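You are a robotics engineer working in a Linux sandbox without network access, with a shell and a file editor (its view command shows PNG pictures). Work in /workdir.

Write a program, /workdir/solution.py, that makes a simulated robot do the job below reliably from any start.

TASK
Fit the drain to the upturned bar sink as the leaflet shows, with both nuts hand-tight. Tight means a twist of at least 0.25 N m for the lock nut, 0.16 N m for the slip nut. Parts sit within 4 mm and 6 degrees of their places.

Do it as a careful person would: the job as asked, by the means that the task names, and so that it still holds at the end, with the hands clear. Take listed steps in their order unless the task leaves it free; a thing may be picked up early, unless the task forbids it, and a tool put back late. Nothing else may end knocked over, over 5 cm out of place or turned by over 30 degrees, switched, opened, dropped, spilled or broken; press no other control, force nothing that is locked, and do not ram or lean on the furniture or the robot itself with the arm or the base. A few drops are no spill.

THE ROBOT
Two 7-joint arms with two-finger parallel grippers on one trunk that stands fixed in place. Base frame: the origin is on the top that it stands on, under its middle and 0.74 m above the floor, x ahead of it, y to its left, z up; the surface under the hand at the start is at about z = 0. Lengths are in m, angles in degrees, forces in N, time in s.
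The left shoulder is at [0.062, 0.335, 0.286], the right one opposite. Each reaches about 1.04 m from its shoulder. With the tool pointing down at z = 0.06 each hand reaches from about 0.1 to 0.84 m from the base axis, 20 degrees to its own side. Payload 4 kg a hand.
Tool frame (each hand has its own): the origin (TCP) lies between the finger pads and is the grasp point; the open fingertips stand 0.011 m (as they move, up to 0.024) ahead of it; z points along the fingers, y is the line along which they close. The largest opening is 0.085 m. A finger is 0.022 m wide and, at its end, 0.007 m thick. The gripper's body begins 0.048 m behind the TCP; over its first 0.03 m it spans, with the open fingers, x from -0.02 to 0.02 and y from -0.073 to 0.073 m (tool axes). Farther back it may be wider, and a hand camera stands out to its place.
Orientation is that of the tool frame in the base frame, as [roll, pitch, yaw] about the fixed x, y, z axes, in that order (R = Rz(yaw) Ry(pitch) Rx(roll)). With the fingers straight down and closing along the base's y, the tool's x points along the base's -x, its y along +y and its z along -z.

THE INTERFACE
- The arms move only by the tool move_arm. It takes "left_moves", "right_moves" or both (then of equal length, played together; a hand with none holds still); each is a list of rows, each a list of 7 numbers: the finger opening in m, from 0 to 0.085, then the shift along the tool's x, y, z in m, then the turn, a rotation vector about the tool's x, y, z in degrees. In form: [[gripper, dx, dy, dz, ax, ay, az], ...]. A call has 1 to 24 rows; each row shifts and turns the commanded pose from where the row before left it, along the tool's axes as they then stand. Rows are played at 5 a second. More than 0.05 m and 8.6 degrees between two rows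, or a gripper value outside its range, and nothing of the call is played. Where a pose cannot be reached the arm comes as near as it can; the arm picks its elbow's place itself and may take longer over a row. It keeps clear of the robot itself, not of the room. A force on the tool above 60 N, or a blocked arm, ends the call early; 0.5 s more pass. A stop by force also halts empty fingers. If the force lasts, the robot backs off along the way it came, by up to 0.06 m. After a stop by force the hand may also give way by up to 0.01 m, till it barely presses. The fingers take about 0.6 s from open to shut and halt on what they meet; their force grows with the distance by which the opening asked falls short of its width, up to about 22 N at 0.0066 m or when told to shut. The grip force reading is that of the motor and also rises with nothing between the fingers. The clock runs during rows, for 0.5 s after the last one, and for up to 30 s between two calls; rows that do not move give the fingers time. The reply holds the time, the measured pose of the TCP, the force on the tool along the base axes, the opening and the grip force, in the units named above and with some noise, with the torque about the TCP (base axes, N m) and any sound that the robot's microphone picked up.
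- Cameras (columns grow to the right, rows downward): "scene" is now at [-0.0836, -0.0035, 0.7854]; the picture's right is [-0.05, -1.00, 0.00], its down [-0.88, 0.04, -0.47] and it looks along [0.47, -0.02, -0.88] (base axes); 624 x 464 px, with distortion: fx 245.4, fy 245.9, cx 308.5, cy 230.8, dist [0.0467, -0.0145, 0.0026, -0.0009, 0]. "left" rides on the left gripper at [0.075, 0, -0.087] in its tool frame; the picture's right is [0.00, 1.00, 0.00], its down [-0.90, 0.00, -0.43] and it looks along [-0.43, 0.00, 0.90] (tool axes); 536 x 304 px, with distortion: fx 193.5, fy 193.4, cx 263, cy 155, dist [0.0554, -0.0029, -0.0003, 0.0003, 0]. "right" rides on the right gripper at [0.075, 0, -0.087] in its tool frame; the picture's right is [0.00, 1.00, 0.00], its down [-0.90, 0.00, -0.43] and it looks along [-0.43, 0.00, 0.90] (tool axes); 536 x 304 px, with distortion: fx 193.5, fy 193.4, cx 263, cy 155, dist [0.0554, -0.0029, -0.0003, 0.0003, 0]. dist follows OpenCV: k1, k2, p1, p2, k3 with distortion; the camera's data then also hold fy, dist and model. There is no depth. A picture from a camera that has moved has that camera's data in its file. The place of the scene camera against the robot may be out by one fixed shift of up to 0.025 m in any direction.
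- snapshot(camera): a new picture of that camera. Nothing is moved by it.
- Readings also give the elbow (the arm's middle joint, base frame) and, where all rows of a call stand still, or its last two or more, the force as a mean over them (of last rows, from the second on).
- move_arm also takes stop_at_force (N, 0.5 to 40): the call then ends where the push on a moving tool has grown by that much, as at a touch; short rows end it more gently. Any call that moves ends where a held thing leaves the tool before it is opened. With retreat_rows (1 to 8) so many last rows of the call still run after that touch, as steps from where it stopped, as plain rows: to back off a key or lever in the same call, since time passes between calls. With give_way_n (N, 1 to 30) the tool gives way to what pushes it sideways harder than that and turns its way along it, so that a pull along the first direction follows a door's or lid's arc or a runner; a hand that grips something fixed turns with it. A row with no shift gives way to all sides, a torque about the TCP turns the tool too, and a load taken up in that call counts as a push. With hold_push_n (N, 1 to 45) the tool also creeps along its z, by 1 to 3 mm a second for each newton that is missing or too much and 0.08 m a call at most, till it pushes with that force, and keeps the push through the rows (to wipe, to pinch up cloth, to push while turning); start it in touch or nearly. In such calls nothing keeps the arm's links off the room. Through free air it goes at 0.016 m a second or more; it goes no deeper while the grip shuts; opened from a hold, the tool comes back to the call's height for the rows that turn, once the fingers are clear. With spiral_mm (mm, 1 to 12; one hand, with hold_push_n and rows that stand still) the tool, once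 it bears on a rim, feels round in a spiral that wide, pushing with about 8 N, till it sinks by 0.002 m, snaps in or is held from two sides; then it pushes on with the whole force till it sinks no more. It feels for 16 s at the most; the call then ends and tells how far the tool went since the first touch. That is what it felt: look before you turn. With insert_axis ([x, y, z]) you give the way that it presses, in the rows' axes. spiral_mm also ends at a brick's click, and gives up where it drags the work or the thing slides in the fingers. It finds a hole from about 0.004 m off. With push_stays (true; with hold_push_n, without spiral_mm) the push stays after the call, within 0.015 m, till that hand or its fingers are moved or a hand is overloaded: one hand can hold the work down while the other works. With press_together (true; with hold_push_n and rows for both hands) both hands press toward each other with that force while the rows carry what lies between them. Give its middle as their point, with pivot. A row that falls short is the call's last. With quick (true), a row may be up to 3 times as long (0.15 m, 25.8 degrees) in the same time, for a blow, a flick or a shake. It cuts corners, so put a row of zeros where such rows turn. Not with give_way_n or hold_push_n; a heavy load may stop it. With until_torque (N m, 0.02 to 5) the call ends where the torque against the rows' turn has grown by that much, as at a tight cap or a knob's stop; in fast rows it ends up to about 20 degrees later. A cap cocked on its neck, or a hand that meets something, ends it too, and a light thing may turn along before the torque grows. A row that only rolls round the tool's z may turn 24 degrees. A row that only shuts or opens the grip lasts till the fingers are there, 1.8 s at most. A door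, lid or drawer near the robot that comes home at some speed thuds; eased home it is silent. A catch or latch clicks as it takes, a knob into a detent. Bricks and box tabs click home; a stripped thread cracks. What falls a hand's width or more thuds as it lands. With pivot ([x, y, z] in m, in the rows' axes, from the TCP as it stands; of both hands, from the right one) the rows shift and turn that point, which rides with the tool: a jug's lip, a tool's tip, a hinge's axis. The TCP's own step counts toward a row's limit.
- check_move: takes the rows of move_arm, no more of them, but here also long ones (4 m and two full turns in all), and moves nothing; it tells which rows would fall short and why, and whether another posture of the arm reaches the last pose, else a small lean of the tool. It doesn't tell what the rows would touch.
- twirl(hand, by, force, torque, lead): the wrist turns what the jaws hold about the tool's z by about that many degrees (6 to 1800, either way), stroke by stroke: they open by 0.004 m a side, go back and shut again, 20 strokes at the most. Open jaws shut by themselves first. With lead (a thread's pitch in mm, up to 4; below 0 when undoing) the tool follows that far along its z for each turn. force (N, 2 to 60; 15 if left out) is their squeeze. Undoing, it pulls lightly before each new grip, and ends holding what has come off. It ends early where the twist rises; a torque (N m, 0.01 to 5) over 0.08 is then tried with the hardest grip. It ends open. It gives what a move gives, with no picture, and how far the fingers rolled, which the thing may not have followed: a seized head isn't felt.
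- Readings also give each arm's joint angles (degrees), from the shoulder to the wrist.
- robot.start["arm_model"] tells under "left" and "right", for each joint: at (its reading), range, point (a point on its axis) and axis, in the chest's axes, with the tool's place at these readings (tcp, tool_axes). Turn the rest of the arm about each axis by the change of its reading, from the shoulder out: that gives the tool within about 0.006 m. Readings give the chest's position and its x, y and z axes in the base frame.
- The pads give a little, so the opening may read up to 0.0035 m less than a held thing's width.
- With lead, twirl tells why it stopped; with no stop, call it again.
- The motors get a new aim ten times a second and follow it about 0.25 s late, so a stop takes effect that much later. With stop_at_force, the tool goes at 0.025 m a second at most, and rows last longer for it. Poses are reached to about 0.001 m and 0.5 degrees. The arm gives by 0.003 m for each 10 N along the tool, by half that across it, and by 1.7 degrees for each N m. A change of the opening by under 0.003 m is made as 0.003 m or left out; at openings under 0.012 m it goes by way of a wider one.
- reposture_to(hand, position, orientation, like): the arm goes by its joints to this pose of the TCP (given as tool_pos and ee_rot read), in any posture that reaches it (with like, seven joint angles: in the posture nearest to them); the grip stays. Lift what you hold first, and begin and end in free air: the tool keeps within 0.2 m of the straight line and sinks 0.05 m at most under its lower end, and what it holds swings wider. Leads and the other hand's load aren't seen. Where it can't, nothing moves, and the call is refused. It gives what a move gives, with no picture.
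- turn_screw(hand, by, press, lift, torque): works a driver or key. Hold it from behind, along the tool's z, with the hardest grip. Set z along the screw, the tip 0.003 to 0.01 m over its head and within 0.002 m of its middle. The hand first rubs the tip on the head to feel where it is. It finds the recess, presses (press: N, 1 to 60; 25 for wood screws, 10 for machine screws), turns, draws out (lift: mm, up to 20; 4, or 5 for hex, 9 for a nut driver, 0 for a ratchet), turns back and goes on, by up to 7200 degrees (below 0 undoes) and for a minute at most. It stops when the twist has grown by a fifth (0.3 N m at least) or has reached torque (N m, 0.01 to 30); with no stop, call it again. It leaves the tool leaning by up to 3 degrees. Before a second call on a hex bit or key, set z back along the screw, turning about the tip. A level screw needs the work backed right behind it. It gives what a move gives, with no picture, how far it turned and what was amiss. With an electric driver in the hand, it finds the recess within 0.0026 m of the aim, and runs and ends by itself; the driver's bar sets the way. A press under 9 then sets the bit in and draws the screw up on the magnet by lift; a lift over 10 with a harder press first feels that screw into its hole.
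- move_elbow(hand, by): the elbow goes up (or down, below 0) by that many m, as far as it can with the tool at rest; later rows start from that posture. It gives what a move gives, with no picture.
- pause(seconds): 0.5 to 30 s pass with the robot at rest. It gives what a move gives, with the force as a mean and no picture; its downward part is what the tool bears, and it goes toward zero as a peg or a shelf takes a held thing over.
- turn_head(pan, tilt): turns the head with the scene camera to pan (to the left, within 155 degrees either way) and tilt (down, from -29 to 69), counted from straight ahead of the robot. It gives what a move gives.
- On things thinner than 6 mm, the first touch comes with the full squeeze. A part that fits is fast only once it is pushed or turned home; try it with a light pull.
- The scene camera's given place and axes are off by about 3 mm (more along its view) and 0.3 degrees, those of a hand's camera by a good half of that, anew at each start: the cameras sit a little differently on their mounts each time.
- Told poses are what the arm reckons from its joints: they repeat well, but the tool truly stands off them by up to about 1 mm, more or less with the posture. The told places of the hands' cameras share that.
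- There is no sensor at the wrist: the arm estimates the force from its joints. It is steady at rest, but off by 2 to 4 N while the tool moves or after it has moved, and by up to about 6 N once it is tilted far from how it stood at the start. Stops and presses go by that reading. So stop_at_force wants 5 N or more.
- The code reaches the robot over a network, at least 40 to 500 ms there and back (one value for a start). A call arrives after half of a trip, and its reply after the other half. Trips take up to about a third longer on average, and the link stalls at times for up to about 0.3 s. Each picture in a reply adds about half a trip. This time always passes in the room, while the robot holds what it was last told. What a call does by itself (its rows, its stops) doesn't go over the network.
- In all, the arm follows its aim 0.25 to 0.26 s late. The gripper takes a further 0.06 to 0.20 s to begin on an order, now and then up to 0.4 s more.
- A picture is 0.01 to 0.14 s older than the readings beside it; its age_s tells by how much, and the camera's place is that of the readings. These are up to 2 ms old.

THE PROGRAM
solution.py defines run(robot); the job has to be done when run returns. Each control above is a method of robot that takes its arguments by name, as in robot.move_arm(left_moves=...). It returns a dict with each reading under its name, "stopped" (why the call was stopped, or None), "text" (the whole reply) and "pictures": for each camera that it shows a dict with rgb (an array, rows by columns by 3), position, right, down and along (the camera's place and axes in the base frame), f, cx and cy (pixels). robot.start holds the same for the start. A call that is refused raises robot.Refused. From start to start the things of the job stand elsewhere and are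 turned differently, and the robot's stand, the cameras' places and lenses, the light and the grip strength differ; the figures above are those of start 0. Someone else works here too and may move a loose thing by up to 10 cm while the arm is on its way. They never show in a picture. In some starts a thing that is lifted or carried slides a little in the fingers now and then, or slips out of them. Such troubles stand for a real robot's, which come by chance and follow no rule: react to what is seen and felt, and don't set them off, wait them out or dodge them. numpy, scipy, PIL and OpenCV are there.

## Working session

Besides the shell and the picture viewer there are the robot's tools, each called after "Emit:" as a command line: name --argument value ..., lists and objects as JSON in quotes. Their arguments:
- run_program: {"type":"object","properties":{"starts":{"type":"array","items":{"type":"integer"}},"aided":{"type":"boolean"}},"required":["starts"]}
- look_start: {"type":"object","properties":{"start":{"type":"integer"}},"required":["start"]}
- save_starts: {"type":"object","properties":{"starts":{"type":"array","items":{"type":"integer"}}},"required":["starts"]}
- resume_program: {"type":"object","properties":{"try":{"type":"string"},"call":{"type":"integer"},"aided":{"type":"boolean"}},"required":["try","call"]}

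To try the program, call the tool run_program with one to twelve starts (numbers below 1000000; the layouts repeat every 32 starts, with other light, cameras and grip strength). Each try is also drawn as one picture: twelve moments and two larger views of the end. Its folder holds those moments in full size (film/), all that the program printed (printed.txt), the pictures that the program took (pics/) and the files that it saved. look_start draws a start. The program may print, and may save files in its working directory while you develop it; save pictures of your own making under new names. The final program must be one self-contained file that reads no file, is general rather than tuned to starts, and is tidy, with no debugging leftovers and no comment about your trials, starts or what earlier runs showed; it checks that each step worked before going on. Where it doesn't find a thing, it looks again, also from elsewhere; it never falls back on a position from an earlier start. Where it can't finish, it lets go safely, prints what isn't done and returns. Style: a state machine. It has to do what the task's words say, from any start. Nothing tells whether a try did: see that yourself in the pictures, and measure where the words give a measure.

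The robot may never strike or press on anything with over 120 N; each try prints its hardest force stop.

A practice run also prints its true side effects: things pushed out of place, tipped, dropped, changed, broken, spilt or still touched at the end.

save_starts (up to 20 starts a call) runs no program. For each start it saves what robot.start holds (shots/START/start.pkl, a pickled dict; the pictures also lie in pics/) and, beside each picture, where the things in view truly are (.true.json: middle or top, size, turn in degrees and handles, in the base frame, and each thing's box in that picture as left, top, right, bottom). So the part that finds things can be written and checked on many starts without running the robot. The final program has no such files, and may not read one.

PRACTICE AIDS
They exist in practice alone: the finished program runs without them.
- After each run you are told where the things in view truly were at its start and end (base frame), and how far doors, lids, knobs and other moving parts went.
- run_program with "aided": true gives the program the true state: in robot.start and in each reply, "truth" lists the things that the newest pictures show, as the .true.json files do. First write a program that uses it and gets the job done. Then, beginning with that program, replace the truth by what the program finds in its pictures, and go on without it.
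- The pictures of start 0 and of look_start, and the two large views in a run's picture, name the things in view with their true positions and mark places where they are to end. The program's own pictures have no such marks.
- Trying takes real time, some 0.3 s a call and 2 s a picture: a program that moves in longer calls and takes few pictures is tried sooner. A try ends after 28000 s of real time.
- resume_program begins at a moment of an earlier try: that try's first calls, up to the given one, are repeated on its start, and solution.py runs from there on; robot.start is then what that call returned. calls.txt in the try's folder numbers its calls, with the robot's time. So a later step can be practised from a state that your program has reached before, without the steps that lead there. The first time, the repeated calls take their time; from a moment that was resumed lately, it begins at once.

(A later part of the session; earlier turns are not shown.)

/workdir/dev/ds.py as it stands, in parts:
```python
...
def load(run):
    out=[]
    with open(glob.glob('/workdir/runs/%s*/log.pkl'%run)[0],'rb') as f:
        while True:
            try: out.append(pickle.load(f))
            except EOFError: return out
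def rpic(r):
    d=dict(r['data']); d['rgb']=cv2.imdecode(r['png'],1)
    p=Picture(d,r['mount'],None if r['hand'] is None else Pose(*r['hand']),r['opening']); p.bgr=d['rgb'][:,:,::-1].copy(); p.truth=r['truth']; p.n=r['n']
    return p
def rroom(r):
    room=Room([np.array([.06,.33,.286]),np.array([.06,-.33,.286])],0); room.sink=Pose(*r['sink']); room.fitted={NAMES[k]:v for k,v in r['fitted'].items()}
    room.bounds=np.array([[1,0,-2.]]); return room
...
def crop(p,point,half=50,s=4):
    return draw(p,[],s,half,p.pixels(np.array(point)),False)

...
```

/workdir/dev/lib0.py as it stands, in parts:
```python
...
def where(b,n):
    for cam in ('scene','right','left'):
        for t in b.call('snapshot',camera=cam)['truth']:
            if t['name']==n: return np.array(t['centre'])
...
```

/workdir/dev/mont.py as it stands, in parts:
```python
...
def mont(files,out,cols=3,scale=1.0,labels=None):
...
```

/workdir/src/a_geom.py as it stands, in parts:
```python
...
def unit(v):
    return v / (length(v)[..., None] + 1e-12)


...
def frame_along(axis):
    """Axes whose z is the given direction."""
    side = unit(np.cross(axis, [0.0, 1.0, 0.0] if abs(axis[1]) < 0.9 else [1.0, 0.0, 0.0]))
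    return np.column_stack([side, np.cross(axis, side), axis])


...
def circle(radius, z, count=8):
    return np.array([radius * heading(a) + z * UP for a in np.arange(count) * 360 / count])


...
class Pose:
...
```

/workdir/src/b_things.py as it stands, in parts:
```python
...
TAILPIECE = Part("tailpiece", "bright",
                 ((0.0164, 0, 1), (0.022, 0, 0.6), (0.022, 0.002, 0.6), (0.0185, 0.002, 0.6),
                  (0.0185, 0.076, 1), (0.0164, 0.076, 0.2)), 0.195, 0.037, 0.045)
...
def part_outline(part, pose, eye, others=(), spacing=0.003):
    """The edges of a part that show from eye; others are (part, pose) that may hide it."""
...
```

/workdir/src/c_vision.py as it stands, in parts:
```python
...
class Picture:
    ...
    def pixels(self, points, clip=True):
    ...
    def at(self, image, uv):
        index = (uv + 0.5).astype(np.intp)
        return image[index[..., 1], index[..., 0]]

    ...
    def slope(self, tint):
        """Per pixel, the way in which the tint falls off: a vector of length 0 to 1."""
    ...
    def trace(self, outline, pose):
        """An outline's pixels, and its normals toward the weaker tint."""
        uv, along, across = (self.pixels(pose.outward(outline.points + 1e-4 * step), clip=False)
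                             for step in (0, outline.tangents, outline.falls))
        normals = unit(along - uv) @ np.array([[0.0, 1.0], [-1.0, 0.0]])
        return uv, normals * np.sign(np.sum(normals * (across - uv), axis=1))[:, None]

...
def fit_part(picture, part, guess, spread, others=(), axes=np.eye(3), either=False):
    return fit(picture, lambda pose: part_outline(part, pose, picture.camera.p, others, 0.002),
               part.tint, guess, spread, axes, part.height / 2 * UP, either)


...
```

```bash
cd /workdir; cat src/f_eyes.py src/d_room.py
```

```text
# ---------------------------------------------------------------------------- finding things

LEVEL = np.eye(3)[:2]
SPOKES = np.arange(0, 360, 10)          # bearings from the middle of a ring
CLOSE_MATCH, FAR_MATCH = 0.6, 0.4       # least match in a hand's picture and in the scene's


def locate_sink(room, picture, held=()):
    """Update the sink's pose from a picture. Tells whether its pads show there."""
    others = room.stack() + list(held) if room.sink else []
    for guess in (room.sink, None):
        if guess is None:
            guess, others = search_sink(picture), list(held)
        shifts = grid(0.036, 0.0015, LEVEL)
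        merit = picture.match(pad_outline(guess, picture.camera.p, others), guess, "dark", shifts)
        match, pose = fit_sink(picture, guess.moved(shifts[merit.argmax()]), others)
        if match > 0.65:
            room.sink = pose
            return True
    return False


def calibrate(room, views):
    """The mount's error that makes the pads in (picture, edges) from several sides agree."""
    def misses(x):
        sink = nudged(room.sink, np.array([x[6], x[7], 0, 0, 0, x[8]]))
        for picture, _ in views:
            picture.remount(x[:6])
        return np.concatenate([edge_misses(picture, sink, edges) for picture, edges in views])

    x = solve(misses, np.zeros(9), np.array([0.002, 0.002, 0.003, 0.2, 0.2, 0.2, 0.02, 0.02, 5]))
    room.sink = nudged(room.sink, np.array([x[6], x[7], 0, 0, 0, x[8]]))
    return x[:6]


def supports(room, picture, part, near, reach, fallen, propped):
    """Sets of spots in a picture on which a part might rest."""
    levels = [0.0] + [REST_TOP] * (part in RINGS or propped)
    if fallen and part in room.lifted and picture.hand is not None:
        levels += list(np.arange(SINK_TOP, room.stack_top() + 0.01, 0.02 if propped else 1))
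    for z in levels:
        spots = picture.ground(z, 3 if propped else 2)
        if near is not None:
            spots = spots[length((spots - near)[:, :2]) < reach]
        from_outlet = length((spots - room.sink.p)[:, :2])
        if z > SINK_TOP:
            yield spots[from_outlet < 0.03 + part.radius / 2]
        elif z == SINK_TOP:
            yield spots[room.beside_sink(spots) < 0]
        else:
            keep = (room.beside_sink(spots) > 0) & (length(spots[:, :2]) > 0.05)
            for other, pose in room.loose.items():
                if other in PARTS[:PARTS.index(part)] and other.tint == part.tint:
                    keep &= length((spots - pose.p)[:, :2]) > other.radius
            yield spots[keep & (room.inside(spots) > -0.1)]


def postures(part):
    """Sets of axes with which a part might rest, the likely ones first."""
    yield [UP], False
    if part in (WASHER, TAILPIECE, SLIP_NUT, SHELL):
        yield [-UP] + [heading(a) for a in range(0, 360, 15)] * (part is TAILPIECE), False
    tilts = (12, 25, 40, 56, 72) if part in RINGS else (12, 25, 40) if part is SHELL else (18, 40, 65, 90)
    yield [UP] + [turn(tilt * heading(a)) @ UP for tilt in tilts for a in range(0, 360, 30)], True


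def plausible(room, picture, part, pose, slack):
    """Whether a part could have this pose: it is not within anything, and most of it shows."""
    points, eye = pose.outward(part.cloud), picture.camera.p
    if room.depth_within(points, without=part).max() > slack:
        return False
    shows = picture.sees(points) & ~room.behind_sink(points, eye)
    for other, at in room.screens(part):
        shows &= cast(other, at.inward(eye), (points - eye) @ at.R)[0] > 1
    if shows.mean() < 0.55:
        return False
    face = shows & (cast(part, pose.inward(eye), (points - eye) @ pose.R)[1] > 0.5)
    colour = picture.at(picture.colour, picture.pixels(points[face])).sum(axis=0) / max(face.sum(), 1)
    if part.tint == "bright" and colour[2] < 0.72 * colour[1]:      # brass, not steel
        return False
    if part is TAILPIECE:       # the dark pads have much the same outline
        return colour[2] > 0.87
    return len(part_outline(part, pose, eye, (), part.radius / 8).points) > 55


def on_sink(pose):
    return pose.p[2] > SINK_TOP - 0.02


def must_lie_flat(picture, part, pose):
    """Whether a part is nearly level, with bare table all round and so nothing to prop it up."""
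    around = pose.outward(part.height / 2 * UP) * [1, 1, 0] + circle(part.radius + 0.02, 0, 24)
    return part not in RINGS and abs(pose.axis[2]) > 0.85 and picture.shows_table(around)


def fit_resting(room, picture, part, guess):
    """Fit a part near a guess; unless it is clearly propped up, it rests as in the guess."""
    others, either = room.screens(part), on_sink(guess)
    match, pose = fit_part(picture, part, guess, (0.01, 0.01, 0, 0, 0, 8), others, either=either)
    if picture.hand is not None and not must_lie_flat(picture, part, pose):
        better, loose = fit_part(picture, part, pose, (0.005, 0.005, 0.005, 8, 8, 8), others,
                                 either=either)
        if better > match + 0.08:
            pose, match = loose, better
    if part in RINGS + (LOCK_NUT,) and pose.axis[2] < 0:
        pose = pose.carrying(Pose(part.height * UP, turn([180, 0, 0])))
    return match, pose


def sight(room, picture, part, near=None, reach=0.15, effort=1, shun=()):
    """The pose of a part in a picture, or None."""
    match, pose = best_match(room, picture, part, near, reach, effort, shun)
    return pose if match > (FAR_MATCH if picture.hand is None else CLOSE_MATCH) else None


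def best_match(room, picture, part, near=None, reach=0.15, effort=1, shun=(), witness=None):
    """What looks most like a part, as match and pose. More effort tries less likely postures.

    The sink has many edges that mislead, so a part on it must also show in the witness picture."""
    best = (0.0, None)
    for stage, (axes, propped) in enumerate(itertools.islice(postures(part), effort)):
        if stage == 2 and best[0] > 0.78:
            break
        guesses = []
        for spots in supports(room, picture, part, near, reach, effort > 1, propped):
            for place in shun:
                spots = spots[length((spots - place)[:, :2]) > 0.035]
            for axis in axes:
                guesses += search_part(picture, part, axis, spots)
        guesses = (guess for _, guess in sorted(guesses, key=rating, reverse=True)
                   if plausible(room, picture, part, guess, 0.012)
                   and not (propped and must_lie_flat(picture, part, guess)))
        for guess in itertools.islice(guesses, 4 + 3 * stage):
            match, pose = fit_resting(room, picture, part, guess)
            if match - 0.03 * stage < best[0] or not plausible(room, picture, part, pose, 0.005):
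                continue
            if not (witness and on_sink(pose)) or fit_resting(room, witness, part, pose)[0] > CLOSE_MATCH:
                best = (match - 0.03 * stage, pose)
    return best


def fit_held(picture, part, held):
    """Where a held part now is in the tool frame: as it was, unless it has clearly slid.

    A part between the jaws can only sink and pitch; a ring, pinched by its wall, can do more."""
    hand, ring, starts = picture.hand, part in RINGS, []
    axes, before = attitude(hand.yaw), hand.carrying(held)
    unmoved, _ = fit_part(picture, part, before, (5e-4, 5e-4, 5e-4, 0, 1, 0), (), axes, True)
    slides = np.array([(x, 0, z) for x in range(-10 * ring, 10 * ring + 1, 2)
                       for z in range(-2, 13)]) @ axes.T / 1000
    for pitch, droop in itertools.product((0, -7, 7, -14, 14, -22, 22), (0, -8, 8) if ring else [0]):
        guess = nudged(before, np.array([0, 0, 0, droop, pitch, 0]), axes, (part.grip + 0.004) * UP)
        outline = part_outline(part, guess, picture.camera.p)
        merit = picture.match(outline, guess, part.tint, slides, True) - 0.004 * abs(pitch)
        starts.append((merit.max(), guess.moved(slides[merit.argmax()])))
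    spread = (0.003, 0.002, 0.003, 5, 5, 0) if ring else (7e-4, 5e-4, 0.002, 0, 3, 0)
    match, pose = fit_part(picture, part, max(starts, key=rating)[1], spread, (), axes, True)
    return pose.seen_from(hand) if match > max(unmoved + (0.06 if ring else 0.15), 0.55) else held


def fit_seated(room, picture, part):
    """The pose of a part at its place on the outlet, square or cocked; None if it is not there."""
    seat, others = room.on_outlet(part.seat), room.stack(without=part)
    square, _ = fit_part(picture, part, seat, (4e-4, 4e-4, 0.001, 0, 0, 0), others, either=True)
    if part in NUTS:        # turning squares a nut up
        return seat if square > 0.4 else None
    guesses = [lying(part, seat.p, axis) for axis in [UP, *unit(circle(0.18, 1, 6))]]
    match, pose = max((fit_part(picture, part, guess, (0.003, 0.003, 0.003, 6, 6, 0), others,
                                either=True) for guess in guesses), key=rating)
    if match > max(square + (0.04 if part in RINGS else 0.12), CLOSE_MATCH) and not seated(room, part, pose):
        return pose
    return seat if square > 0.55 else None


def seated(room, part, pose):
    return (angle_between(pose.axis, UP) < 5 and pose.p[2] < part.seat + 0.003
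            and length((pose.p - room.sink.p)[:2]) < 0.0035 and pose.p[2] > part.seat - 0.005)


def footing(picture, ring):
    """For each of SPOKES, a cost for what the fingers would meet if they pinched the ring there.

    Edges beside the wall tell of uneven ground; on the rest, the place is between the ribs."""
    x, y = np.mgrid[-0.08:0.08:0.001, -0.08:0.08:0.001]
    level = ring.p + np.dstack([x, y, 0 * x]) @ tipped_to(ring.axis).T
    uv = picture.pixels(level).astype(np.float32)
    flat = cv2.remap(np.log(picture.tinted("light")), uv[..., 0], uv[..., 1], cv2.INTER_LINEAR)
    along_x, along_y = np.gradient(cv2.GaussianBlur(flat, (0, 0), 1.0))
    slopes = np.where(picture.sees(level), along_x + 1j * along_y, 0)
    costs = []
    for spoke in SPOKES:
        place = (x + 1j * y) * np.exp(-1j * np.radians(spoke))
        lanes = (np.abs(np.abs(place.real - WALL) - 0.018) < 0.007) & (np.abs(place.imag) < 0.016)
        costs.append(np.mean(np.abs(slopes[lanes]) ** 2) / 0.03 ** 2)
    if abs(ring.p[2] - REST_TOP) < 0.004 and angle_between(ring.axis, UP) < 5:
        ribs = np.degrees(np.angle(np.sum(slopes[np.hypot(x, y) < 0.038] ** 2))) / 2 + 90
        return np.array(costs) / 10 + np.minimum(excess(np.abs(wrap(2 * (SPOKES - ribs))) / 2, 9), 16)
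    return np.array(costs)


# ---------------------------------------------------------------------------- the room

def rod(start, end, radius):
    """A cylinder, as foot, axis, length and radius, that covers both ends."""
    axis = unit(end - start)
    return start - radius * axis, axis, length(end - start) + 2 * radius, radius


def cylinders(part, pose):
    """Cylinders that together cover a part."""
    found = []
    for (r0, z0, _), (r1, z1, _) in zip(part.profile, part.profile[1:]):
        pieces = 0 if z1 <= z0 else 1 if r0 == r1 else 3
        for k in range(pieces):
            radius = max(r0 + (r1 - r0) * k / pieces, part.width / 2)
            found.append((pose.outward((z0 + (z1 - z0) * k / pieces) * UP), pose.axis,
                          (z1 - z0) / pieces, radius))
    return found


def cylinder_gap(points, foot, axis, extent, radius):
    offset = points - foot
    along = offset @ axis
    aside = np.sqrt(np.maximum(np.sum(offset * offset, axis=-1) - along ** 2, 0))
    return np.hypot(np.maximum(aside - radius, 0), np.maximum(np.maximum(-along, along - extent), 0))


def excess(value, scale):
    return (np.maximum(value, 0) / scale) ** 2


class Room:
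    """What is known to stand where, and where the pictures have shown free space."""
    CELL = 0.0125
    CORNER = np.array([-0.5, -1.0])
    LEVELS = np.array([0.0, 0.04, 0.09, 0.14, 0.20, 0.30])
    SINKAGE = 0.004     # fingertips may come this much nearer to what a part lies on

    def __init__(self, shoulders, pan):
        self.shoulders, self.pan = shoulders, pan
        self.sink = None
        self.fitted = {}        # part on the outlet: height of its foot
        self.loose = {}         # other part: its pose
        self.last_seen = {}     # part: where to begin looking for it
        self.lifted = set()     # parts that may have fallen onto the sink
        self.cells = np.pad(np.dstack(np.mgrid[:128, :160]) * self.CELL + self.CORNER,
                            ((0, 0), (0, 0), (0, 1)))
        self.free = np.zeros((len(self.LEVELS) - 1, 128, 160), bool)
        self.bounds = self.leeway = None

    def on_outlet(self, z):
        return Pose(np.array([*self.sink.p[:2], z]), np.eye(3))

    def stack(self, without=None):
        return [(part, self.on_outlet(z)) for part, z in {OUTLET: SINK_TOP, **self.fitted}.items()
                if part is not without]

    def stack_top(self):
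        return max(pose.p[2] + part.height for part, pose in self.stack())

    def on_drain(self, part, pose):
        """Whether a loose part is round the outlet or on it."""
        return length((pose.outward(part.height / 2 * UP) - self.sink.p)[:2]) < 0.02 + part.radius

    def beside_sink(self, points):
        """How far points lie outside the bowl's wall; negative within it."""
        half = np.interp(points[..., 2], (0, SINK_TOP), SINK_HALF)[..., None]
        over = np.abs(self.sink.inward(points)[..., :2]) - half + 0.04
        return length(np.maximum(over, 0)) - 0.04

    def depth_within(self, points, without=None):
        """How deep points would be within the sink or the drain; the drain's mouth is open."""
        z, stack = points[:, 2], self.stack(without)
        girth = np.max([part.radius_at(z - pose.p[2]) for part, pose in stack], axis=0)
        in_drain = np.minimum(girth - length((points - self.sink.p)[:, :2]),
                              max(pose.p[2] + part.height for part, pose in stack) - 0.008 - z)
        return np.maximum(in_drain, np.minimum(-self.beside_sink(points), SINK_TOP - z))

    def behind_sink(self, points, eye):
        rays = eye - points
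        return np.any([(self.beside_sink(points + rays * ((z - points[:, 2:]) / rays[:, 2:])) < 0)
                       & (points[:, 2] < z - 0.01) for z in (0.04, 0.08, SINK_TOP)], axis=0)

    def screens(self, part):
        """The things that may hide a part, or be mistaken for it."""
        return self.stack(without=part) + [(other, pose) for other, pose in self.loose.items()
                                           if other is not part and other in (SHELL, TAILPIECE)]

    def trunk(self):
        ahead = heading(self.pan)
        return [(np.zeros(3), UP, 0.09, 0.052),
                rod(0.045 * ahead + 0.1 * UP, -0.085 * ahead + 0.1 * UP, 0.028),
                rod(0.1 * UP, -0.17 * ahead + 0.78 * UP, 0.024)]

    def gaps(self, points, without=None, extra=()):
        """The distances of points from the sink and from each other solid thing."""
        solids = [self.trunk(), [c for item in self.stack(without) for c in cylinders(*item)]]
        solids += [[(shoulder * [1, 1, 0], UP, 0.34, 0.048)] for shoulder in self.shoulders]
        solids += [cylinders(part, pose) for part, pose in self.loose.items() if part is not without]
        solids += [list(extra)] if extra else []
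        above = points[..., 2] - SINK_TOP + self.SINKAGE
        return np.array([np.hypot(np.maximum(self.beside_sink(points), 0), np.maximum(above, 0))]
                        + [np.min([cylinder_gap(points, *c) for c in solid], axis=0)
                           for solid in solids])

    def note(self, picture):
        """Whatever lies between a camera and bare table is free, and so is the air above it."""
        bare = cv2.morphologyEx((picture.table & (picture.cover == 0)).astype(np.uint8),
                                cv2.MORPH_OPEN, np.ones((5, 5), np.uint8))
        for level, z in enumerate(self.LEVELS[:-1]):
            self.free[level:] |= picture.at(bare, picture.pixels(self.cells + z * UP)) > 0
        patches = ndimage.label(ndimage.binary_opening(self.free[0], np.ones((3, 3))))[0]
        areas = np.bincount(patches.ravel()) * (np.arange(patches.max() + 1) > 0)
        table = self.cells[areas[patches] > 0.2 * areas.max()]
        around = [shoulder + circle(0.15, 0) for shoulder in self.shoulders]
        self.bounds = ConvexHull(np.vstack([table] + around)[:, :2]).equations
        known = self.beside_sink(self.cells) < 0.035
        for place, radius in ([(s, 0.07) for s in self.shoulders] + [(np.zeros(3), 0.12)]
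                              + [(pose.p, part.radius + 0.025) for part, pose in self.loose.items()]):
            known |= length((self.cells - place)[..., :2]) < radius
        known |= self.inside(self.cells) < 0
        self.leeway = np.array([ndimage.distance_transform_edt(free | known) * self.CELL
                                for free in self.free])

    def inside(self, points):
        """How far points lie within the table's edge, beyond which there may be a wall."""
        return -np.max(points[..., :2] @ self.bounds[:, :2].T + self.bounds[:, 2], axis=-1)

    def clearings(self, near):
        """Spots of bare table with room all round, nearest first."""
        roomy = ndimage.distance_transform_edt(self.free[0]) * self.CELL > 0.075
        spots = self.cells[::3, ::3][roomy[::3, ::3]]
        spots = spots[(self.gaps(spots).min(axis=0) > 0.09) & (self.inside(spots) > 0.12)]
        return spots[np.argsort(length(spots - near))]

    def doubt(self, points, radii):
        """A cost for each set of balls that comes near the table's edge or unknown things."""
        cell = np.clip(np.round((points[..., :2] - self.CORNER) / self.CELL).astype(int), 0,
                       np.array(self.free.shape[1:]) - 1)
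        level = np.searchsorted(self.LEVELS[1:], points[..., 2] - radii)
        cost = excess(0.04 - np.min(self.inside(points) - radii, axis=-1), 0.02)
        for k, leeway in enumerate(self.leeway):
            gap = np.where(level == k, leeway[cell[..., 0], cell[..., 1]] - radii, 1.0)
            cost += excess(0.035 - np.maximum(gap.min(axis=-1), 0), 0.02)
        return cost
```

```bash
cd /workdir; cat src/a_geom.py src/b_things.py; cat dev/z_dev.py dev/drops.py dev/x5.py dev/resume.py
```

```text
"""Fit the strainer drain to the upturned bar sink, in the leaflet's order.

Every part of the drain is a turned shape, so it is found by matching the outline of its
profile to the pictures. The sink is found by the two dark pads beside its outlet.
Lengths are in m and angles in degrees, in the base frame unless stated otherwise.
"""
import itertools
from collections import Counter
from contextlib import suppress
from dataclasses import dataclass

import cv2
import numpy as np
from scipy import ndimage
from scipy.spatial import ConvexHull
from scipy.spatial.transform import Rotation

UP = np.array([0.0, 0.0, 1.0])
HANDS = ("left", "right")


# ---------------------------------------------------------------------------- geometry

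def rating(pair):
    """Pairs of a rating and a thing are compared by this."""
    return pair[0]


def length(v):
    return np.linalg.norm(v, axis=-1)


def unit(v):
    return v / (length(v)[..., None] + 1e-12)


def heading(angle):
    return np.array([np.cos(np.radians(angle)), np.sin(np.radians(angle)), 0.0])


def bearing(v):
    return np.degrees(np.arctan2(v[1], v[0]))


def wrap(angle):
    return (angle + 180) % 360 - 180


def angle_between(a, b):
    return np.degrees(np.arccos(np.clip(unit(a) @ unit(b), -1, 1)))


def turn(vector):
    """The rotation matrix of a rotation vector in degrees."""
    return cv2.Rodrigues(np.radians(np.asarray(vector, float)))[0]


def frame_along(axis):
    """Axes whose z is the given direction."""
    side = unit(np.cross(axis, [0.0, 1.0, 0.0] if abs(axis[1]) < 0.9 else [1.0, 0.0, 0.0]))
    return np.column_stack([side, np.cross(axis, side), axis])


def tipped_to(axis):
    """The least rotation that takes the vertical to this direction."""
    return turn(unit(np.cross(UP, axis)) * angle_between(UP, axis))


def grid(reach, step, axes):
    """Shifts along two axes, within reach."""
    steps = np.arange(-round(reach / step), round(reach / step) + 1) * step
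    return np.array(list(itertools.product(steps, steps))) @ np.asarray(axes, float)


def attitude(yaw, lean=0.0):
    """Tool axes: fingers down, camera toward yaw, then leaned about the closing line.

    A positive lean swings the fingers toward yaw and so raises the camera."""
    ahead = heading(yaw)
    return np.column_stack([ahead, np.cross(-UP, ahead), -UP]) @ turn([0, lean, 0])


def circle(radius, z, count=8):
    return np.array([radius * heading(a) + z * UP for a in np.arange(count) * 360 / count])


@dataclass
class Pose:
    p: np.ndarray
    R: np.ndarray

    def outward(self, points):
        """From this pose's axes to those that it is given in."""
        return np.asarray(points) @ self.R.T + self.p

    def inward(self, points):
        return (np.asarray(points) - self.p) @ self.R

    def moved(self, shift):
        return Pose(self.p + shift, self.R)

    def carrying(self, other):
        return Pose(self.outward(other.p), self.R @ other.R)

    def seen_from(self, other):
        return Pose(other.inward(self.p), other.R.T @ self.R)

    def toward(self, other, share):
        swing = Rotation.from_matrix(self.R.T @ other.R).as_rotvec(degrees=True)
        return Pose(self.p + share * (other.p - self.p), self.R @ turn(share * swing))

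    def apart(self, other):
        """Distance and angle to another pose."""
        cosine = (np.trace(self.R.T @ other.R) - 1) / 2
        return length(other.p - self.p), np.degrees(np.arccos(np.clip(cosine, -1, 1)))

    @property
    def axis(self):
        return self.R[:, 2]

    @property
    def yaw(self):
        return bearing(self.R[:, 1]) + 90

    @property
    def lean(self):
        return np.degrees(np.arctan2(self.axis @ heading(self.yaw), -self.axis[2]))


# ---------------------------------------------------------------------------- the things

SINK_TOP = 0.127
SINK_HALF = (0.124, 0.116)                  # half width of the bowl at the table and on top
PAD_SPAN, PAD_HALF = (0.0647, 0.0985), 0.0596  # a pad's distances from the outlet; half length
REST_TOP = 0.018
OUTLET_TOP = 0.193
PITCH = 0.0022

# Weights of red, green and blue that make a material stand out, and the level it passes.
TINTS = {"black": ((-0.33, -0.33, -0.33), -0.75), "dark": ((-0.33, -0.33, -0.33), -9.0),
         "red": ((1.0, -1.5, 0.0), 0.05), "brass": ((0.0, 1.0, -1.45), 0.02),
         "blue": ((-1.2, 0.0, 1.0), 0.05), "bright": ((0.0, 0.0, 1.0), 0.0),
         "light": ((0.25, 0.4, 0.35), 0.0)}


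@dataclass(eq=False)
class Part:
    """A turned part. Its origin is the middle of its foot, the right way up."""
    name: str
    tint: str
    profile: tuple      # corners (radius, height, tone of the face to the next corner)
    seat: float         # height of its foot where it is put on
    width: float = 0.0  # what the jaws close on
    grip: float = 0.0   # height of the fingertips over its foot

    def __post_init__(self):
        self.profile = np.array(self.profile, float)
        corners = self.profile[:, :2]
        self.radius, self.height = corners.max(axis=0)
        self.cloud = np.vstack([circle(r, z, 12)       # points all over its surface
                                for a, b in zip(corners, np.roll(corners, -1, axis=0))
                                for r, z in np.linspace(a, b, int(length(b - a) / 0.012) + 2)[1:]])

    def radius_at(self, z):
        """The outer radius at these heights; zero above and below the part."""
        outside = self.profile[1:self.profile[:, 1].argmax() + 1]
        return np.interp(z, outside[:, 1], outside[:, 0], left=0, right=0)


def band(inner, outer, height, wall=1.0):
    return (inner, 0, 1), (outer, 0, wall), (outer, height, 1), (inner, height, wall)


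OUTLET = Part("outlet", "bright", ((0, 0, 1), (0.0425, 0, 1), (0.0425, 0.010, 1),
                                   (0.023, 0.037, 1), (0.023, 0.066, 1), (0, 0.066, 1)), SINK_TOP)
GASKET = Part("rubber gasket", "black", band(0.043, 0.0538, 0.003), 0.127, 0.011)
RING = Part("friction ring", "red", band(0.043, 0.054, 0.002), 0.130, 0.011)
SHELL = Part("lock shell", "bright",
             ((0.049, 0, 1), (0.053, 0, 1), (0.053, 0.004, 1), (0.0287, 0.0335, 0.6),
              (0.0287, 0.042, 1), (0.024, 0.042, 0), (0.024, 0.0335, 0)), 0.132, 0.057, 0.033)
LOCK_NUT = Part("lock nut", "brass", band(0.0242, 0.027, 0.009, 0.5), 0.183, 0.057, 0.0015)
WASHER = Part("tailpiece washer", "blue",
              ((0.0152, 0, 1), (0.0166, 0, 0.8), (0.0166, 0.002, 1), (0.0222, 0.002, 0.8),
               (0.0222, 0.0035, 1), (0.0166, 0.0035, 0.8), (0.0166, 0.0115, 1),
               (0.0152, 0.0115, 0.8)), 0.191, 0.034, 0.0053)
TAILPIECE = Part("tailpiece", "bright",
                 ((0.0164, 0, 1), (0.022, 0, 0.6), (0.022, 0.002, 0.6), (0.0185, 0.002, 0.6),
                  (0.0185, 0.076, 1), (0.0164, 0.076, 0.2)), 0.195, 0.037, 0.045)
SLIP_NUT = Part("slip nut", "bright",
                ((0.0232, 0, 1), (0.0263, 0, 0), (0.0263, 0.015, 1), (0.02, 0.015, 0),
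                 (0.02, 0.012, 0.5), (0.0232, 0.012, 0)), 0.192, 0.057, 0.003)
PARTS = (GASKET, RING, SHELL, LOCK_NUT, WASHER, TAILPIECE, SLIP_NUT)
RINGS = (GASKET, RING)
PERCHED = (TAILPIECE, SLIP_NUT)     # these go onto a part that only lies loose in its place
WALL = 0.0485       # from the middle of a ring to the middle of its wall
NUTS = (LOCK_NUT, SLIP_NUT)
TIGHT_SEAT = {LOCK_NUT: 0.174, SLIP_NUT: 0.185}


def cast(part, origin, rays):
    """How far along each ray the part is met (in its own frame), and that face's tone."""
    r0, z0, tone = part.profile.T[:, :, None]
    r1, z1, _ = np.roll(part.profile, -1, axis=0).T[:, :, None]
    flat = z0 == z1
    with np.errstate(all="ignore"):
        t = (z0 - origin[2]) / rays[:, 2]
        r = np.hypot(origin[0] + t * rays[:, 0], origin[1] + t * rays[:, 1])
        depth = np.where(flat & ((r - r0) * (r - r1) <= 0) & (t > 0), t, np.inf)
        slope = (r1 - r0) / (z1 - z0)
        level = r0 + slope * (origin[2] - z0)
        a = rays[:, 0] ** 2 + rays[:, 1] ** 2 - (slope * rays[:, 2]) ** 2
        b = rays[:, :2] @ origin[:2] - slope * rays[:, 2] * level
        root = np.sqrt(b * b - a * (origin[:2] @ origin[:2] - level ** 2))
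        for t in ((-b - root) / a, (-b + root) / a):
            z = origin[2] + t * rays[:, 2]
            met = ~flat & ((z - z0) * (z - z1) <= 0) & (t > 0) & (t < depth)
            depth = np.where(met, t, depth)
    nearest = depth.min(axis=0)
    return nearest, np.where(np.isfinite(nearest), tone[depth.argmin(axis=0), 0], 0.0)


@dataclass
class Outline:
    """Points on visible edges, in the thing's own frame."""
    points: np.ndarray
    tangents: np.ndarray
    falls: np.ndarray   # the way across the edge in which the tint gets weaker
    free: np.ndarray    # true where the edge borders on whatever lies behind the thing

    def only(self, keep):
        return Outline(self.points[keep], self.tangents[keep], self.falls[keep], self.free[keep])


def part_outline(part, pose, eye, others=(), spacing=0.003):
    """The edges of a part that show from eye; others are (part, pose) that may hide it."""
    origin = pose.inward(eye)
    points, tangents = [], []
    for (r0, z0, _), (r1, z1, _) in zip(part.profile, np.roll(part.profile, -1, axis=0)):
        angles = np.arange(0, 2 * np.pi, spacing / r0)
        spokes = np.column_stack([np.cos(angles), np.sin(angles), 0 * angles])
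        points.append(r0 * spokes + z0 * UP)
        tangents.append(np.cross(UP, spokes))
        if abs(z1 - z0) < spacing:
            continue
        cosine = (r0 + (r1 - r0) / (z1 - z0) * (origin[2] - z0)) / (length(origin[:2]) + 1e-9)
        for side in (-1, 1) if abs(cosine) < 1 else ():
            spoke = heading(bearing(origin) + side * np.degrees(np.arccos(cosine)))
            start, run = r0 * spoke + z0 * UP, (r1 - r0) * spoke + (z1 - z0) * UP
            shares = np.arange(spacing / 2, length(run), spacing)[:, None] / length(run)
            points.append(start + shares * run)
            tangents.append(np.tile(unit(run), (len(shares), 1)))
    points, tangents = np.vstack(points), np.vstack(tangents)
    rays = points - origin
    across = unit(np.cross(rays, tangents))
    sides = np.vstack([rays - 1e-4 * across, rays + 1e-4 * across])
    depth, tone = cast(part, origin, sides)
    for other, at in others:
        hidden = cast(other, at.inward(eye), sides @ pose.R.T @ at.R)[0] < 0.995 * depth
        depth[hidden], tone[hidden] = np.inf, 0.0
    (depth_a, depth_b), (tone_a, tone_b) = depth.reshape(2, -1), tone.reshape(2, -1)
    keep = np.abs(np.minimum(depth_a, depth_b) - 1) * length(rays) < 0.004
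    keep &= np.abs(tone_a - tone_b) > 0.3
    falls = across * np.sign(tone_a - tone_b)[:, None]
    return Outline(points, tangents, falls, np.isinf(np.maximum(depth_a, depth_b))).only(keep)


def pad_outline(sink, eye, others=(), spacing=0.004):
    """The edges of the sink's two pads; the sink's x runs from the outlet to a pad."""
    rows = []
    for side in (-1, 1):
        for x, fall in zip(PAD_SPAN, (-1, 1)):
            rows += [(side * x, y, 0.0008, 0, 1, 0, side * fall, 0, 0)
                     for y in np.arange(0.004 - PAD_HALF, PAD_HALF - 0.003, 1.5 * spacing)]
        for end in (-1, 1):
            rows += [(side * x, end * PAD_HALF, 0.0008, 1, 0, 0, 0, end, 0)
                     for x in np.arange(PAD_SPAN[0] + 0.003, PAD_SPAN[1] - 0.002, spacing / 2)]
    points, tangents, falls = np.hsplit(np.array(rows, float), 3)
    keep = np.ones(len(points), bool)
    for other, at in others:
        keep &= cast(other, at.inward(eye), (sink.outward(points) - eye) @ at.R)[0] > 1
    return Outline(points, tangents, falls, np.ones(len(points), bool)).only(keep)


# ---------------------------------------------------------------------------- the gripper

WIDEST = 0.085
PAD_WIDTH = 0.022
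PALM = -0.048
CAMERA = np.array([0.075, 0.0, -0.087])
CAMERA_VIEW = unit(np.array([-0.43, 0.0, 0.90]))


def fingertip(opening):
    """How far the fingertips stand ahead of the TCP."""
    return np.interp(opening, [0, 0.02, 0.034, 0.044, 0.058, 0.07, 0.085],
                     [0.024, 0.0243, 0.0232, 0.0222, 0.0195, 0.0165, 0.011])


def gripper_blocks(opening):
    """Corners of the convex blocks of the fingers, knuckles and palm, in the tool frame."""
    tip, inner = fingertip(opening), opening / 2
    knuckle = 0.056 + 0.2 * opening
    slices = (((0.011, inner, inner + 0.007, tip), (0.012, inner, inner + 0.015, tip - 0.02),
               (0.013, inner, inner + 0.018, tip - 0.04)),
              ((0.02, inner, inner + 0.024, tip - 0.04), (0.02, 0.01, knuckle, tip - 0.066),
               (0.02, 0.01, knuckle, -0.078)),
              ((0.02, 0, 0.04, PALM), (0.036, 0, 0.04, -0.08)))
    return [np.array([(sx * x, side * y, z) for x, y0, y1, z in block
                      for sx in (-1, 1) for y in (y0, y1)])
            for block in slices for side in (-1, 1)]




# ======== development harness
import pickle, time, traceback
_print = print
def print(*a, **k):
    with open('dev.txt', 'a') as f: _print(*a, file=f, **k)
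DEV = dict(truth={}, n=0, job=None, log=[], state='')
_call = Link.call
def call(self, control, **a):
    r = _call(self, control, **a)
    DEV['n'] += 1
    if control == 'snapshot':
        DEV['truth'] = {t['name'].replace('flanged ', ''): t for t in r.get('truth', [])}
    elif control != 'check_move':
        ex = [l for l in r['text'].split('\n') if not l.startswith(('clock','left_','right_','chest','head pan','taken','left joints','right joints'))]
        if ex: print('     >>', DEV['n'], control, [e[:110] for e in ex])
    elif 'fall short' in r['text']:
        print('     >> check', r['text'][-150:].replace('\n', ' '))
    return r
Link.call = call
_pinit = Picture.__init__
def pinit(self, data, mount, hand=None, opening=None):
    _pinit(self, data, mount, hand, opening)
    job = DEV['job']; self.truth = DEV['truth']
    ok, jpg = cv2.imencode('.png', data['rgb'])
    d = {k: v for k, v in data.items() if k != 'rgb'}
    rec = dict(n=DEV['n'], state=DEV['state'], data=d, png=jpg, mount=mount, hand=None if hand is None else (hand.p, hand.R), opening=opening, truth=self.truth,
               part=job.undone[0].name if job.undone else None, arm=job.arm.name, load=bool(job.arm.load), held=None if job.arm.held is None else (job.arm.held.p, job.arm.held.R),
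               sink=None if job.room.sink is None else (job.room.sink.p, job.room.sink.R), fitted={p.name: z for p, z in job.room.fitted.items()})
    with open('log.pkl', 'ab') as f: pickle.dump(rec, f)
Picture.__init__ = pinit
def mm(v): return np.round(np.asarray(v) * 1000, 1).tolist()
def err(part, pose, picture):
    t = picture.truth.get(part.name)
    s = 'at %s tilt %.0f' % (mm(pose.p), angle_between(pose.axis, UP))
    if t: s += ' err %s (true tilt %s)' % (mm(pose.outward(part.height / 2 * UP) - t['centre']), t['tilt'])
    return s
def hook(name, show):
    f = globals()[name]
    def g(*a, **k):
        r = f(*a, **k); s = show(r, *a, **k)
        if s: print('   ', DEV['n'], name, s)
        return r
    globals()[name] = g
def _sink(r, room, picture, held=()):
    t = picture.truth.get('bar sink')
    return '%s %s yaw %.1f' % (r, mm(room.sink.p[:2]) if room.sink else None, bearing(room.sink.R[:, 0]) if room.sink else 0) + (' err %s' % mm(room.sink.p[:2] - t['centre'][:2]) if t and r else '')
hook('locate_sink', _sink)
hook('calibrate', lambda r, room, v: '%d views %s %s sink %s' % (len(v), mm(r[:3]), np.round(r[3:], 2), mm(room.sink.p[:2])))
def _best(r, room, picture, part, near=None, reach=0, effort=1, shun=(), witness=None):
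    m, pose = r; mine = part is DEV['job'].part
    t = picture.truth.get(part.name)
    good = pose is not None and t and length(pose.outward(part.height / 2 * UP) - t['centre']) < (0.01 if picture.hand is not None else 0.04)
    if not mine and (m < (0.6 if picture.hand is not None else 0.4) or good or not picture.truth): return
    return '%s e%d %.2f %s' % (part.name + ' W' * bool(witness), effort, m, err(part, pose, picture) if pose else (t and (t['centre'], t['tilt'])))
hook('best_match', _best)
_again = Job.look_again
def again(self, picture, sure, enough):
    m, p = fit_resting(self.room, picture, self.part, self.room.loose[self.part])
    print('   ', DEV['n'], 'again %.2f' % m, err(self.part, p, picture))
    return _again(self, picture, sure, enough)
Job.look_again = again
def _held(r, picture, part, held):
    pose = picture.hand.carrying(r)
    return 'kept ' + err(part, pose, picture) if r is held else 'SLIDE %s %.1f  %s' % (mm(r.p - held.p), angle_between(r.axis, held.axis), err(part, pose, picture))
hook('fit_held', _held)
def _seat(r, room, picture, part):
    t = picture.truth.get(part.name)
    return '%s %s' % (part.name, r and '%s tilt %.0f' % (mm(r.p - room.on_outlet(part.seat).p), angle_between(r.axis, UP))) + (' true %s %s tilt %s yaw %s' % (t['centre'], t['foot_top_z'], t['tilt'], t['yaw']) if t else '')
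hook('fit_seated', _seat)
def method(cls, name, show):
    f = getattr(cls, name)
    def g(self, *a, **k):
        r = f(self, *a, **k); print('   ', DEV['n'], self.name, name, show(self, r, *a, **k)); return r
    setattr(cls, name, g)
method(Arm, 'travel', lambda s, r, *a, **k: '%s yaw %.0f lean %.0f q %s' % (np.round(r.p, 3), wrap(r.yaw), r.lean, np.round(s.reading('joint angles')).astype(int).tolist()))
method(Arm, 'feel_toward', lambda s, r, goal, *a, **k: '%s left %s F %s' % (r, mm(goal.p - s.pose.p), s.reading('wrist_force')) + (' foot %.4f' % s.pose.outward(s.held.p)[2] if s.load else ''))
method(Arm, 'grasp', lambda s, r, *a: 'opening %.4f force %s held %s slant %.0f' % (s.opening, s.reading('grasp_force'), mm(s.held.p), s.slant))
method(Arm, 'stroke', lambda s, r, *a: '%.0f %s opening %.4f Mz %s F %s q %s' % (r[0], r[1], s.opening, s.reading('moment')[2], s.reading('wrist_force'), np.round(s.joints[4:]).astype(int).tolist()))
def state(name):
    f = getattr(Job, name)
    def g(self):
        DEV['state'] = name
        print('== %s [%s] call %d t=%.0f' % (name, self.undone[0].name if self.undone else '', DEV['n'], self.link.readings['clock']))
        return f(self)
    setattr(Job, name, g)
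for n in 'survey find pick set_aside place check fetch press_ring tighten_lock_nut tighten_slip_nut confirm recover finish give_up'.split():
    if hasattr(Job, n): state(n)
def run(robot):
    job = DEV['job'] = Job(robot)
    try:
        if 'dev_main' in globals(): dev_main(job)
        else: job.run()
    except Exception:
        print(traceback.format_exc()[-1500:]); _print(traceback.format_exc()[-600:])
    _print(*[l[:90] for l in open('dev.txt').read().split('\n') if l.startswith(('Setback', 'The ', 'Not done', 'RES'))][-14:], sep='\n')
import random
RNG = random.Random()
_c2 = Link.call
def dropcall(self, control, **a):
    job = DEV['job']; arm = job.arm if job else None
    key = arm and arm.name + '_moves'
    if control == 'move_arm' and arm.load and DEV['state'] == 'place' and DROPS.get(arm.load.name, 0) > 0 and key in a and 'stop_at_force' not in a:
        rows = a[key]
        if RNG.random() < len(rows) / 22 or length((arm.pose.p - job.room.sink.p)[:2]) < 0.07:
            k = RNG.randrange(len(rows)); DROPS[arm.load.name] -= 1
            rows = [list(r) for r in rows[:k + 2]]
            for r in rows[k:]: r[0] = min(arm.opening + 0.008, WIDEST)
            _c2(self, control, **{key: rows})
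            print('   ## DROP', arm.load.name, 'from', np.round(arm.pose.p, 3)); arm.aim = arm.pose
            return _c2(self, control, **{key: [[0.0] * 7]})
    return _c2(self, control, **a)
Link.call = dropcall
def skip_to(job, part):
    for p in PARTS[:PARTS.index(part)]:
        job.room.fitted[p] = TIGHT_SEAT.get(p, p.seat); job.tight.add(p); job.room.loose.pop(p, None); job.room.lifted.add(p)
DROPS = {'tailpiece': 4, 'slip nut': 4}
MOST_STEPS = 120
def dev_main(job):
    RNG.seed(int(1e4 * job.link.readings['left_tool_pos'][0]) + 2)
    skip_to(job, TAILPIECE)
    Job.tighten_slip_nut = lambda s: s.finish
    job.run()
_J = Job.__init__
def _jinit(self, robot):
    if 'arm_model' not in robot.start:
        s = pickle.load(open('/workdir/shots/0/start.pkl', 'rb'))
        r = robot.pause(seconds=0.5)
        for k, v in r.items(): robot.start[k] = v
        for k in ('arm_model', 'head pan, tilt', 'chest position'): robot.start.setdefault(k, s[k])
    _J(self, robot)
    for arm in self.arms: arm.jaws = min(arm.opening, WIDEST)
Job.__init__ = _jinit
```

```bash
cd /workdir/dev; cat mont.py | head -20; cat > t.py <<'E'
from ds import *
L=load('038')
ims=[]
for r in L:
    if r['n'] in (190,194,198,202,206,211,292,362,410,414,418,423,189):
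        p=rpic(r); t=r['truth'].get('tailpiece')
        c=crop(p,t['centre'],80,2); cv2.putText(c,str(r['n']),(5,20),0,.6,(0,255,255),2); ims.append(c)
cv2.imwrite('m.png',mont(ims,4))
E
python3 t.py
```

```text
import sys,cv2,numpy as np
def mont(files,out,cols=3,scale=1.0,labels=None):
    ims=[cv2.imread(f) if isinstance(f,str) else f for f in files]
    ims=[cv2.resize(i,None,fx=scale,fy=scale,interpolation=cv2.INTER_CUBIC if scale>1 else cv2.INTER_AREA) for i in ims]
    h=max(i.shape[0] for i in ims);w=max(i.shape[1] for i in ims)
    rows=(len(ims)+cols-1)//cols
    M=np.zeros((rows*h,cols*w,3),np.uint8)
    for k,i in enumerate(ims):
        r,c=divmod(k,cols);M[r*h:r*h+i.shape[0],c*w:c*w+i.shape[1]]=i
        lab=labels[k] if labels else (files[k][-28:] if isinstance(files[k],str) else str(k))
        cv2.putText(M,lab,(c*w+3,r*h+12),0,0.4,(0,255,255),1)
    cv2.imwrite(out,M)
if __name__=='__main__':
    mont(sys.argv[4:],sys.argv[1],int(sys.argv[2]),float(sys.argv[3]))Traceback (most recent call last):
  File "/workdir/dev/t.py", line 8, in <module>
    cv2.imwrite('m.png',mont(ims,4))
                        ~~~~^^^^^^^
  File "/workdir/dev/mont.py", line 12, in mont
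    cv2.imwrite(out,M)
    ~~~~~~~~~~~^^^^^^^
cv2.error: OpenCV(4.12.0) :-1: error: (-5:Bad argument) in function 'imwrite'
> Overload resolution failed:
>  - Expected 'filename' to be a str or path-like object
>  - Expected 'filename' to be a str or path-like object
```

View /workdir/dev/m.png

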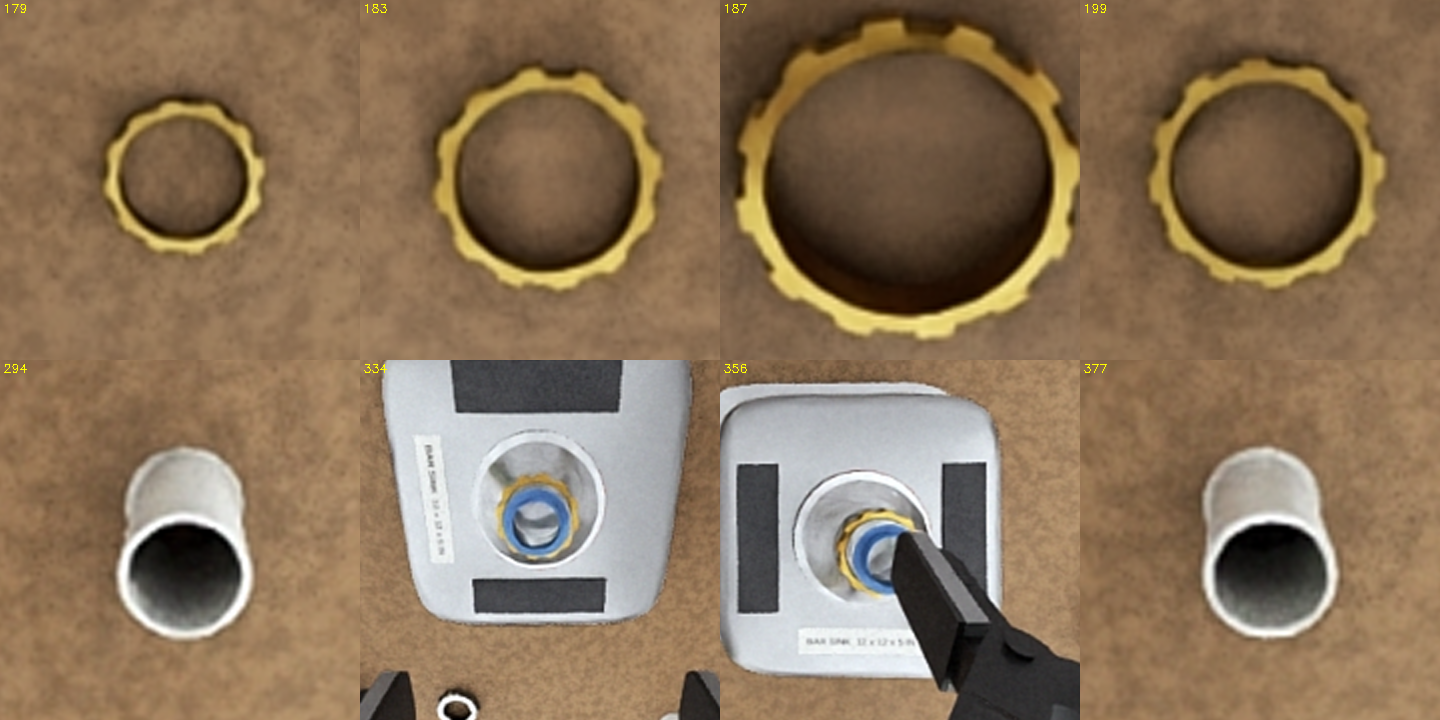

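```bash
cd /workdir/dev; cat > t.py <<'E'
from ds import *
L=load('038')
ims=[];lab=[]
for r in L:
    if r['n'] in (194,198,202,206,211,292,362,410,414,418,423,189):
        p=rpic(r); t=r['truth'].get('tailpiece')
        ims.append(crop(p,t['centre'],80,2)); lab.append(str(r['n']))
mont(ims,'m.png',4,1,lab)
E
python3 t.py
```

```text
(no output)
```

View /workdir/dev/m.png

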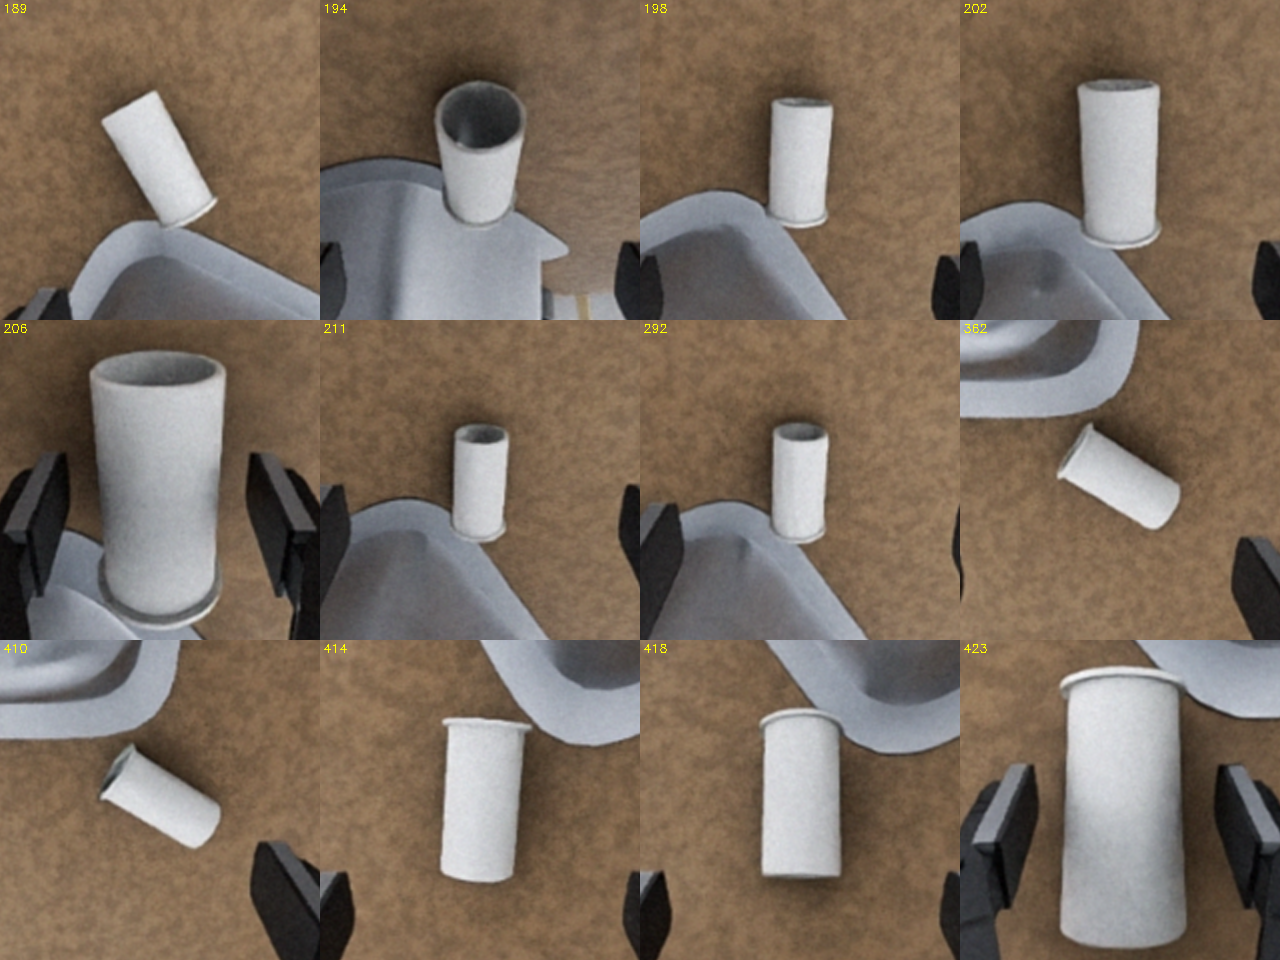

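```bash
cd /workdir/dev; cat > t.py <<'E'
from ds import *
L=load('038')
ims=[];lab=[]
ax=unit(np.array([.0318,-.0213,-.0018]))
for r in L:
    if r['n'] in (194,198,202,206,211,292,362,410,414,418,423,189):
        p=rpic(r); t=r['truth'].get('tailpiece'); room=rroom(r)
        g=Pose(np.array(t['centre'])-0.038*ax,frame_along(ax))
        m,pose=fit_part(p,TAILPIECE,g,(0.002,0.002,0.001,2,2,4))
        o=part_outline(TAILPIECE,pose,p.camera.p,(),0.002)
        uv,n=p.trace(o,pose); uv=np.clip(uv,0,p.size-1)
        a=np.where(o.free,np.sum(p.at(p.slope('bright'),uv)*n,1),np.sum(p.at(p.slope('light'),uv)*n,1))
        s=3; im=cv2.resize(p.bgr,None,fx=s,fy=s,interpolation=cv2.INTER_CUBIC)
        for q,v,f in zip((uv+.5)*s-.5,a,o.free):
            cv2.circle(im,tuple(int(x) for x in q),2 if f else 1,(0,255,0) if v>.5 else (0,255,255) if v>0 else (0,0,255),-1)
        c=p.pixels(np.array(t['centre']))
        ims.append(cv2.getRectSubPix(im,(360,360),tuple(float(v) for v in c*s))); lab.append('%d %.2f free %.2f(%d) in %.2f(%d)'%(r['n'],m,a[o.free].mean(),o.free.sum(),a[~o.free].mean(),(~o.free).sum()))
mont(ims,'m.png',4,1,lab)
E
python3 t.py
```

```text
/workdir/dev/t.py:17: RuntimeWarning: Mean of empty slice.
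  ims.append(cv2.getRectSubPix(im,(360,360),tuple(float(v) for v in c*s))); lab.append('%d %.2f free %.2f(%d) in %.2f(%d)'%(r['n'],m,a[o.free].mean(),o.free.sum(),a[~o.free].mean(),(~o.free).sum()))
numpy/_core/_methods.py:144: RuntimeWarning: invalid value encountered in scalar divide
  ret = ret.dtype.type(ret / rcount)
```

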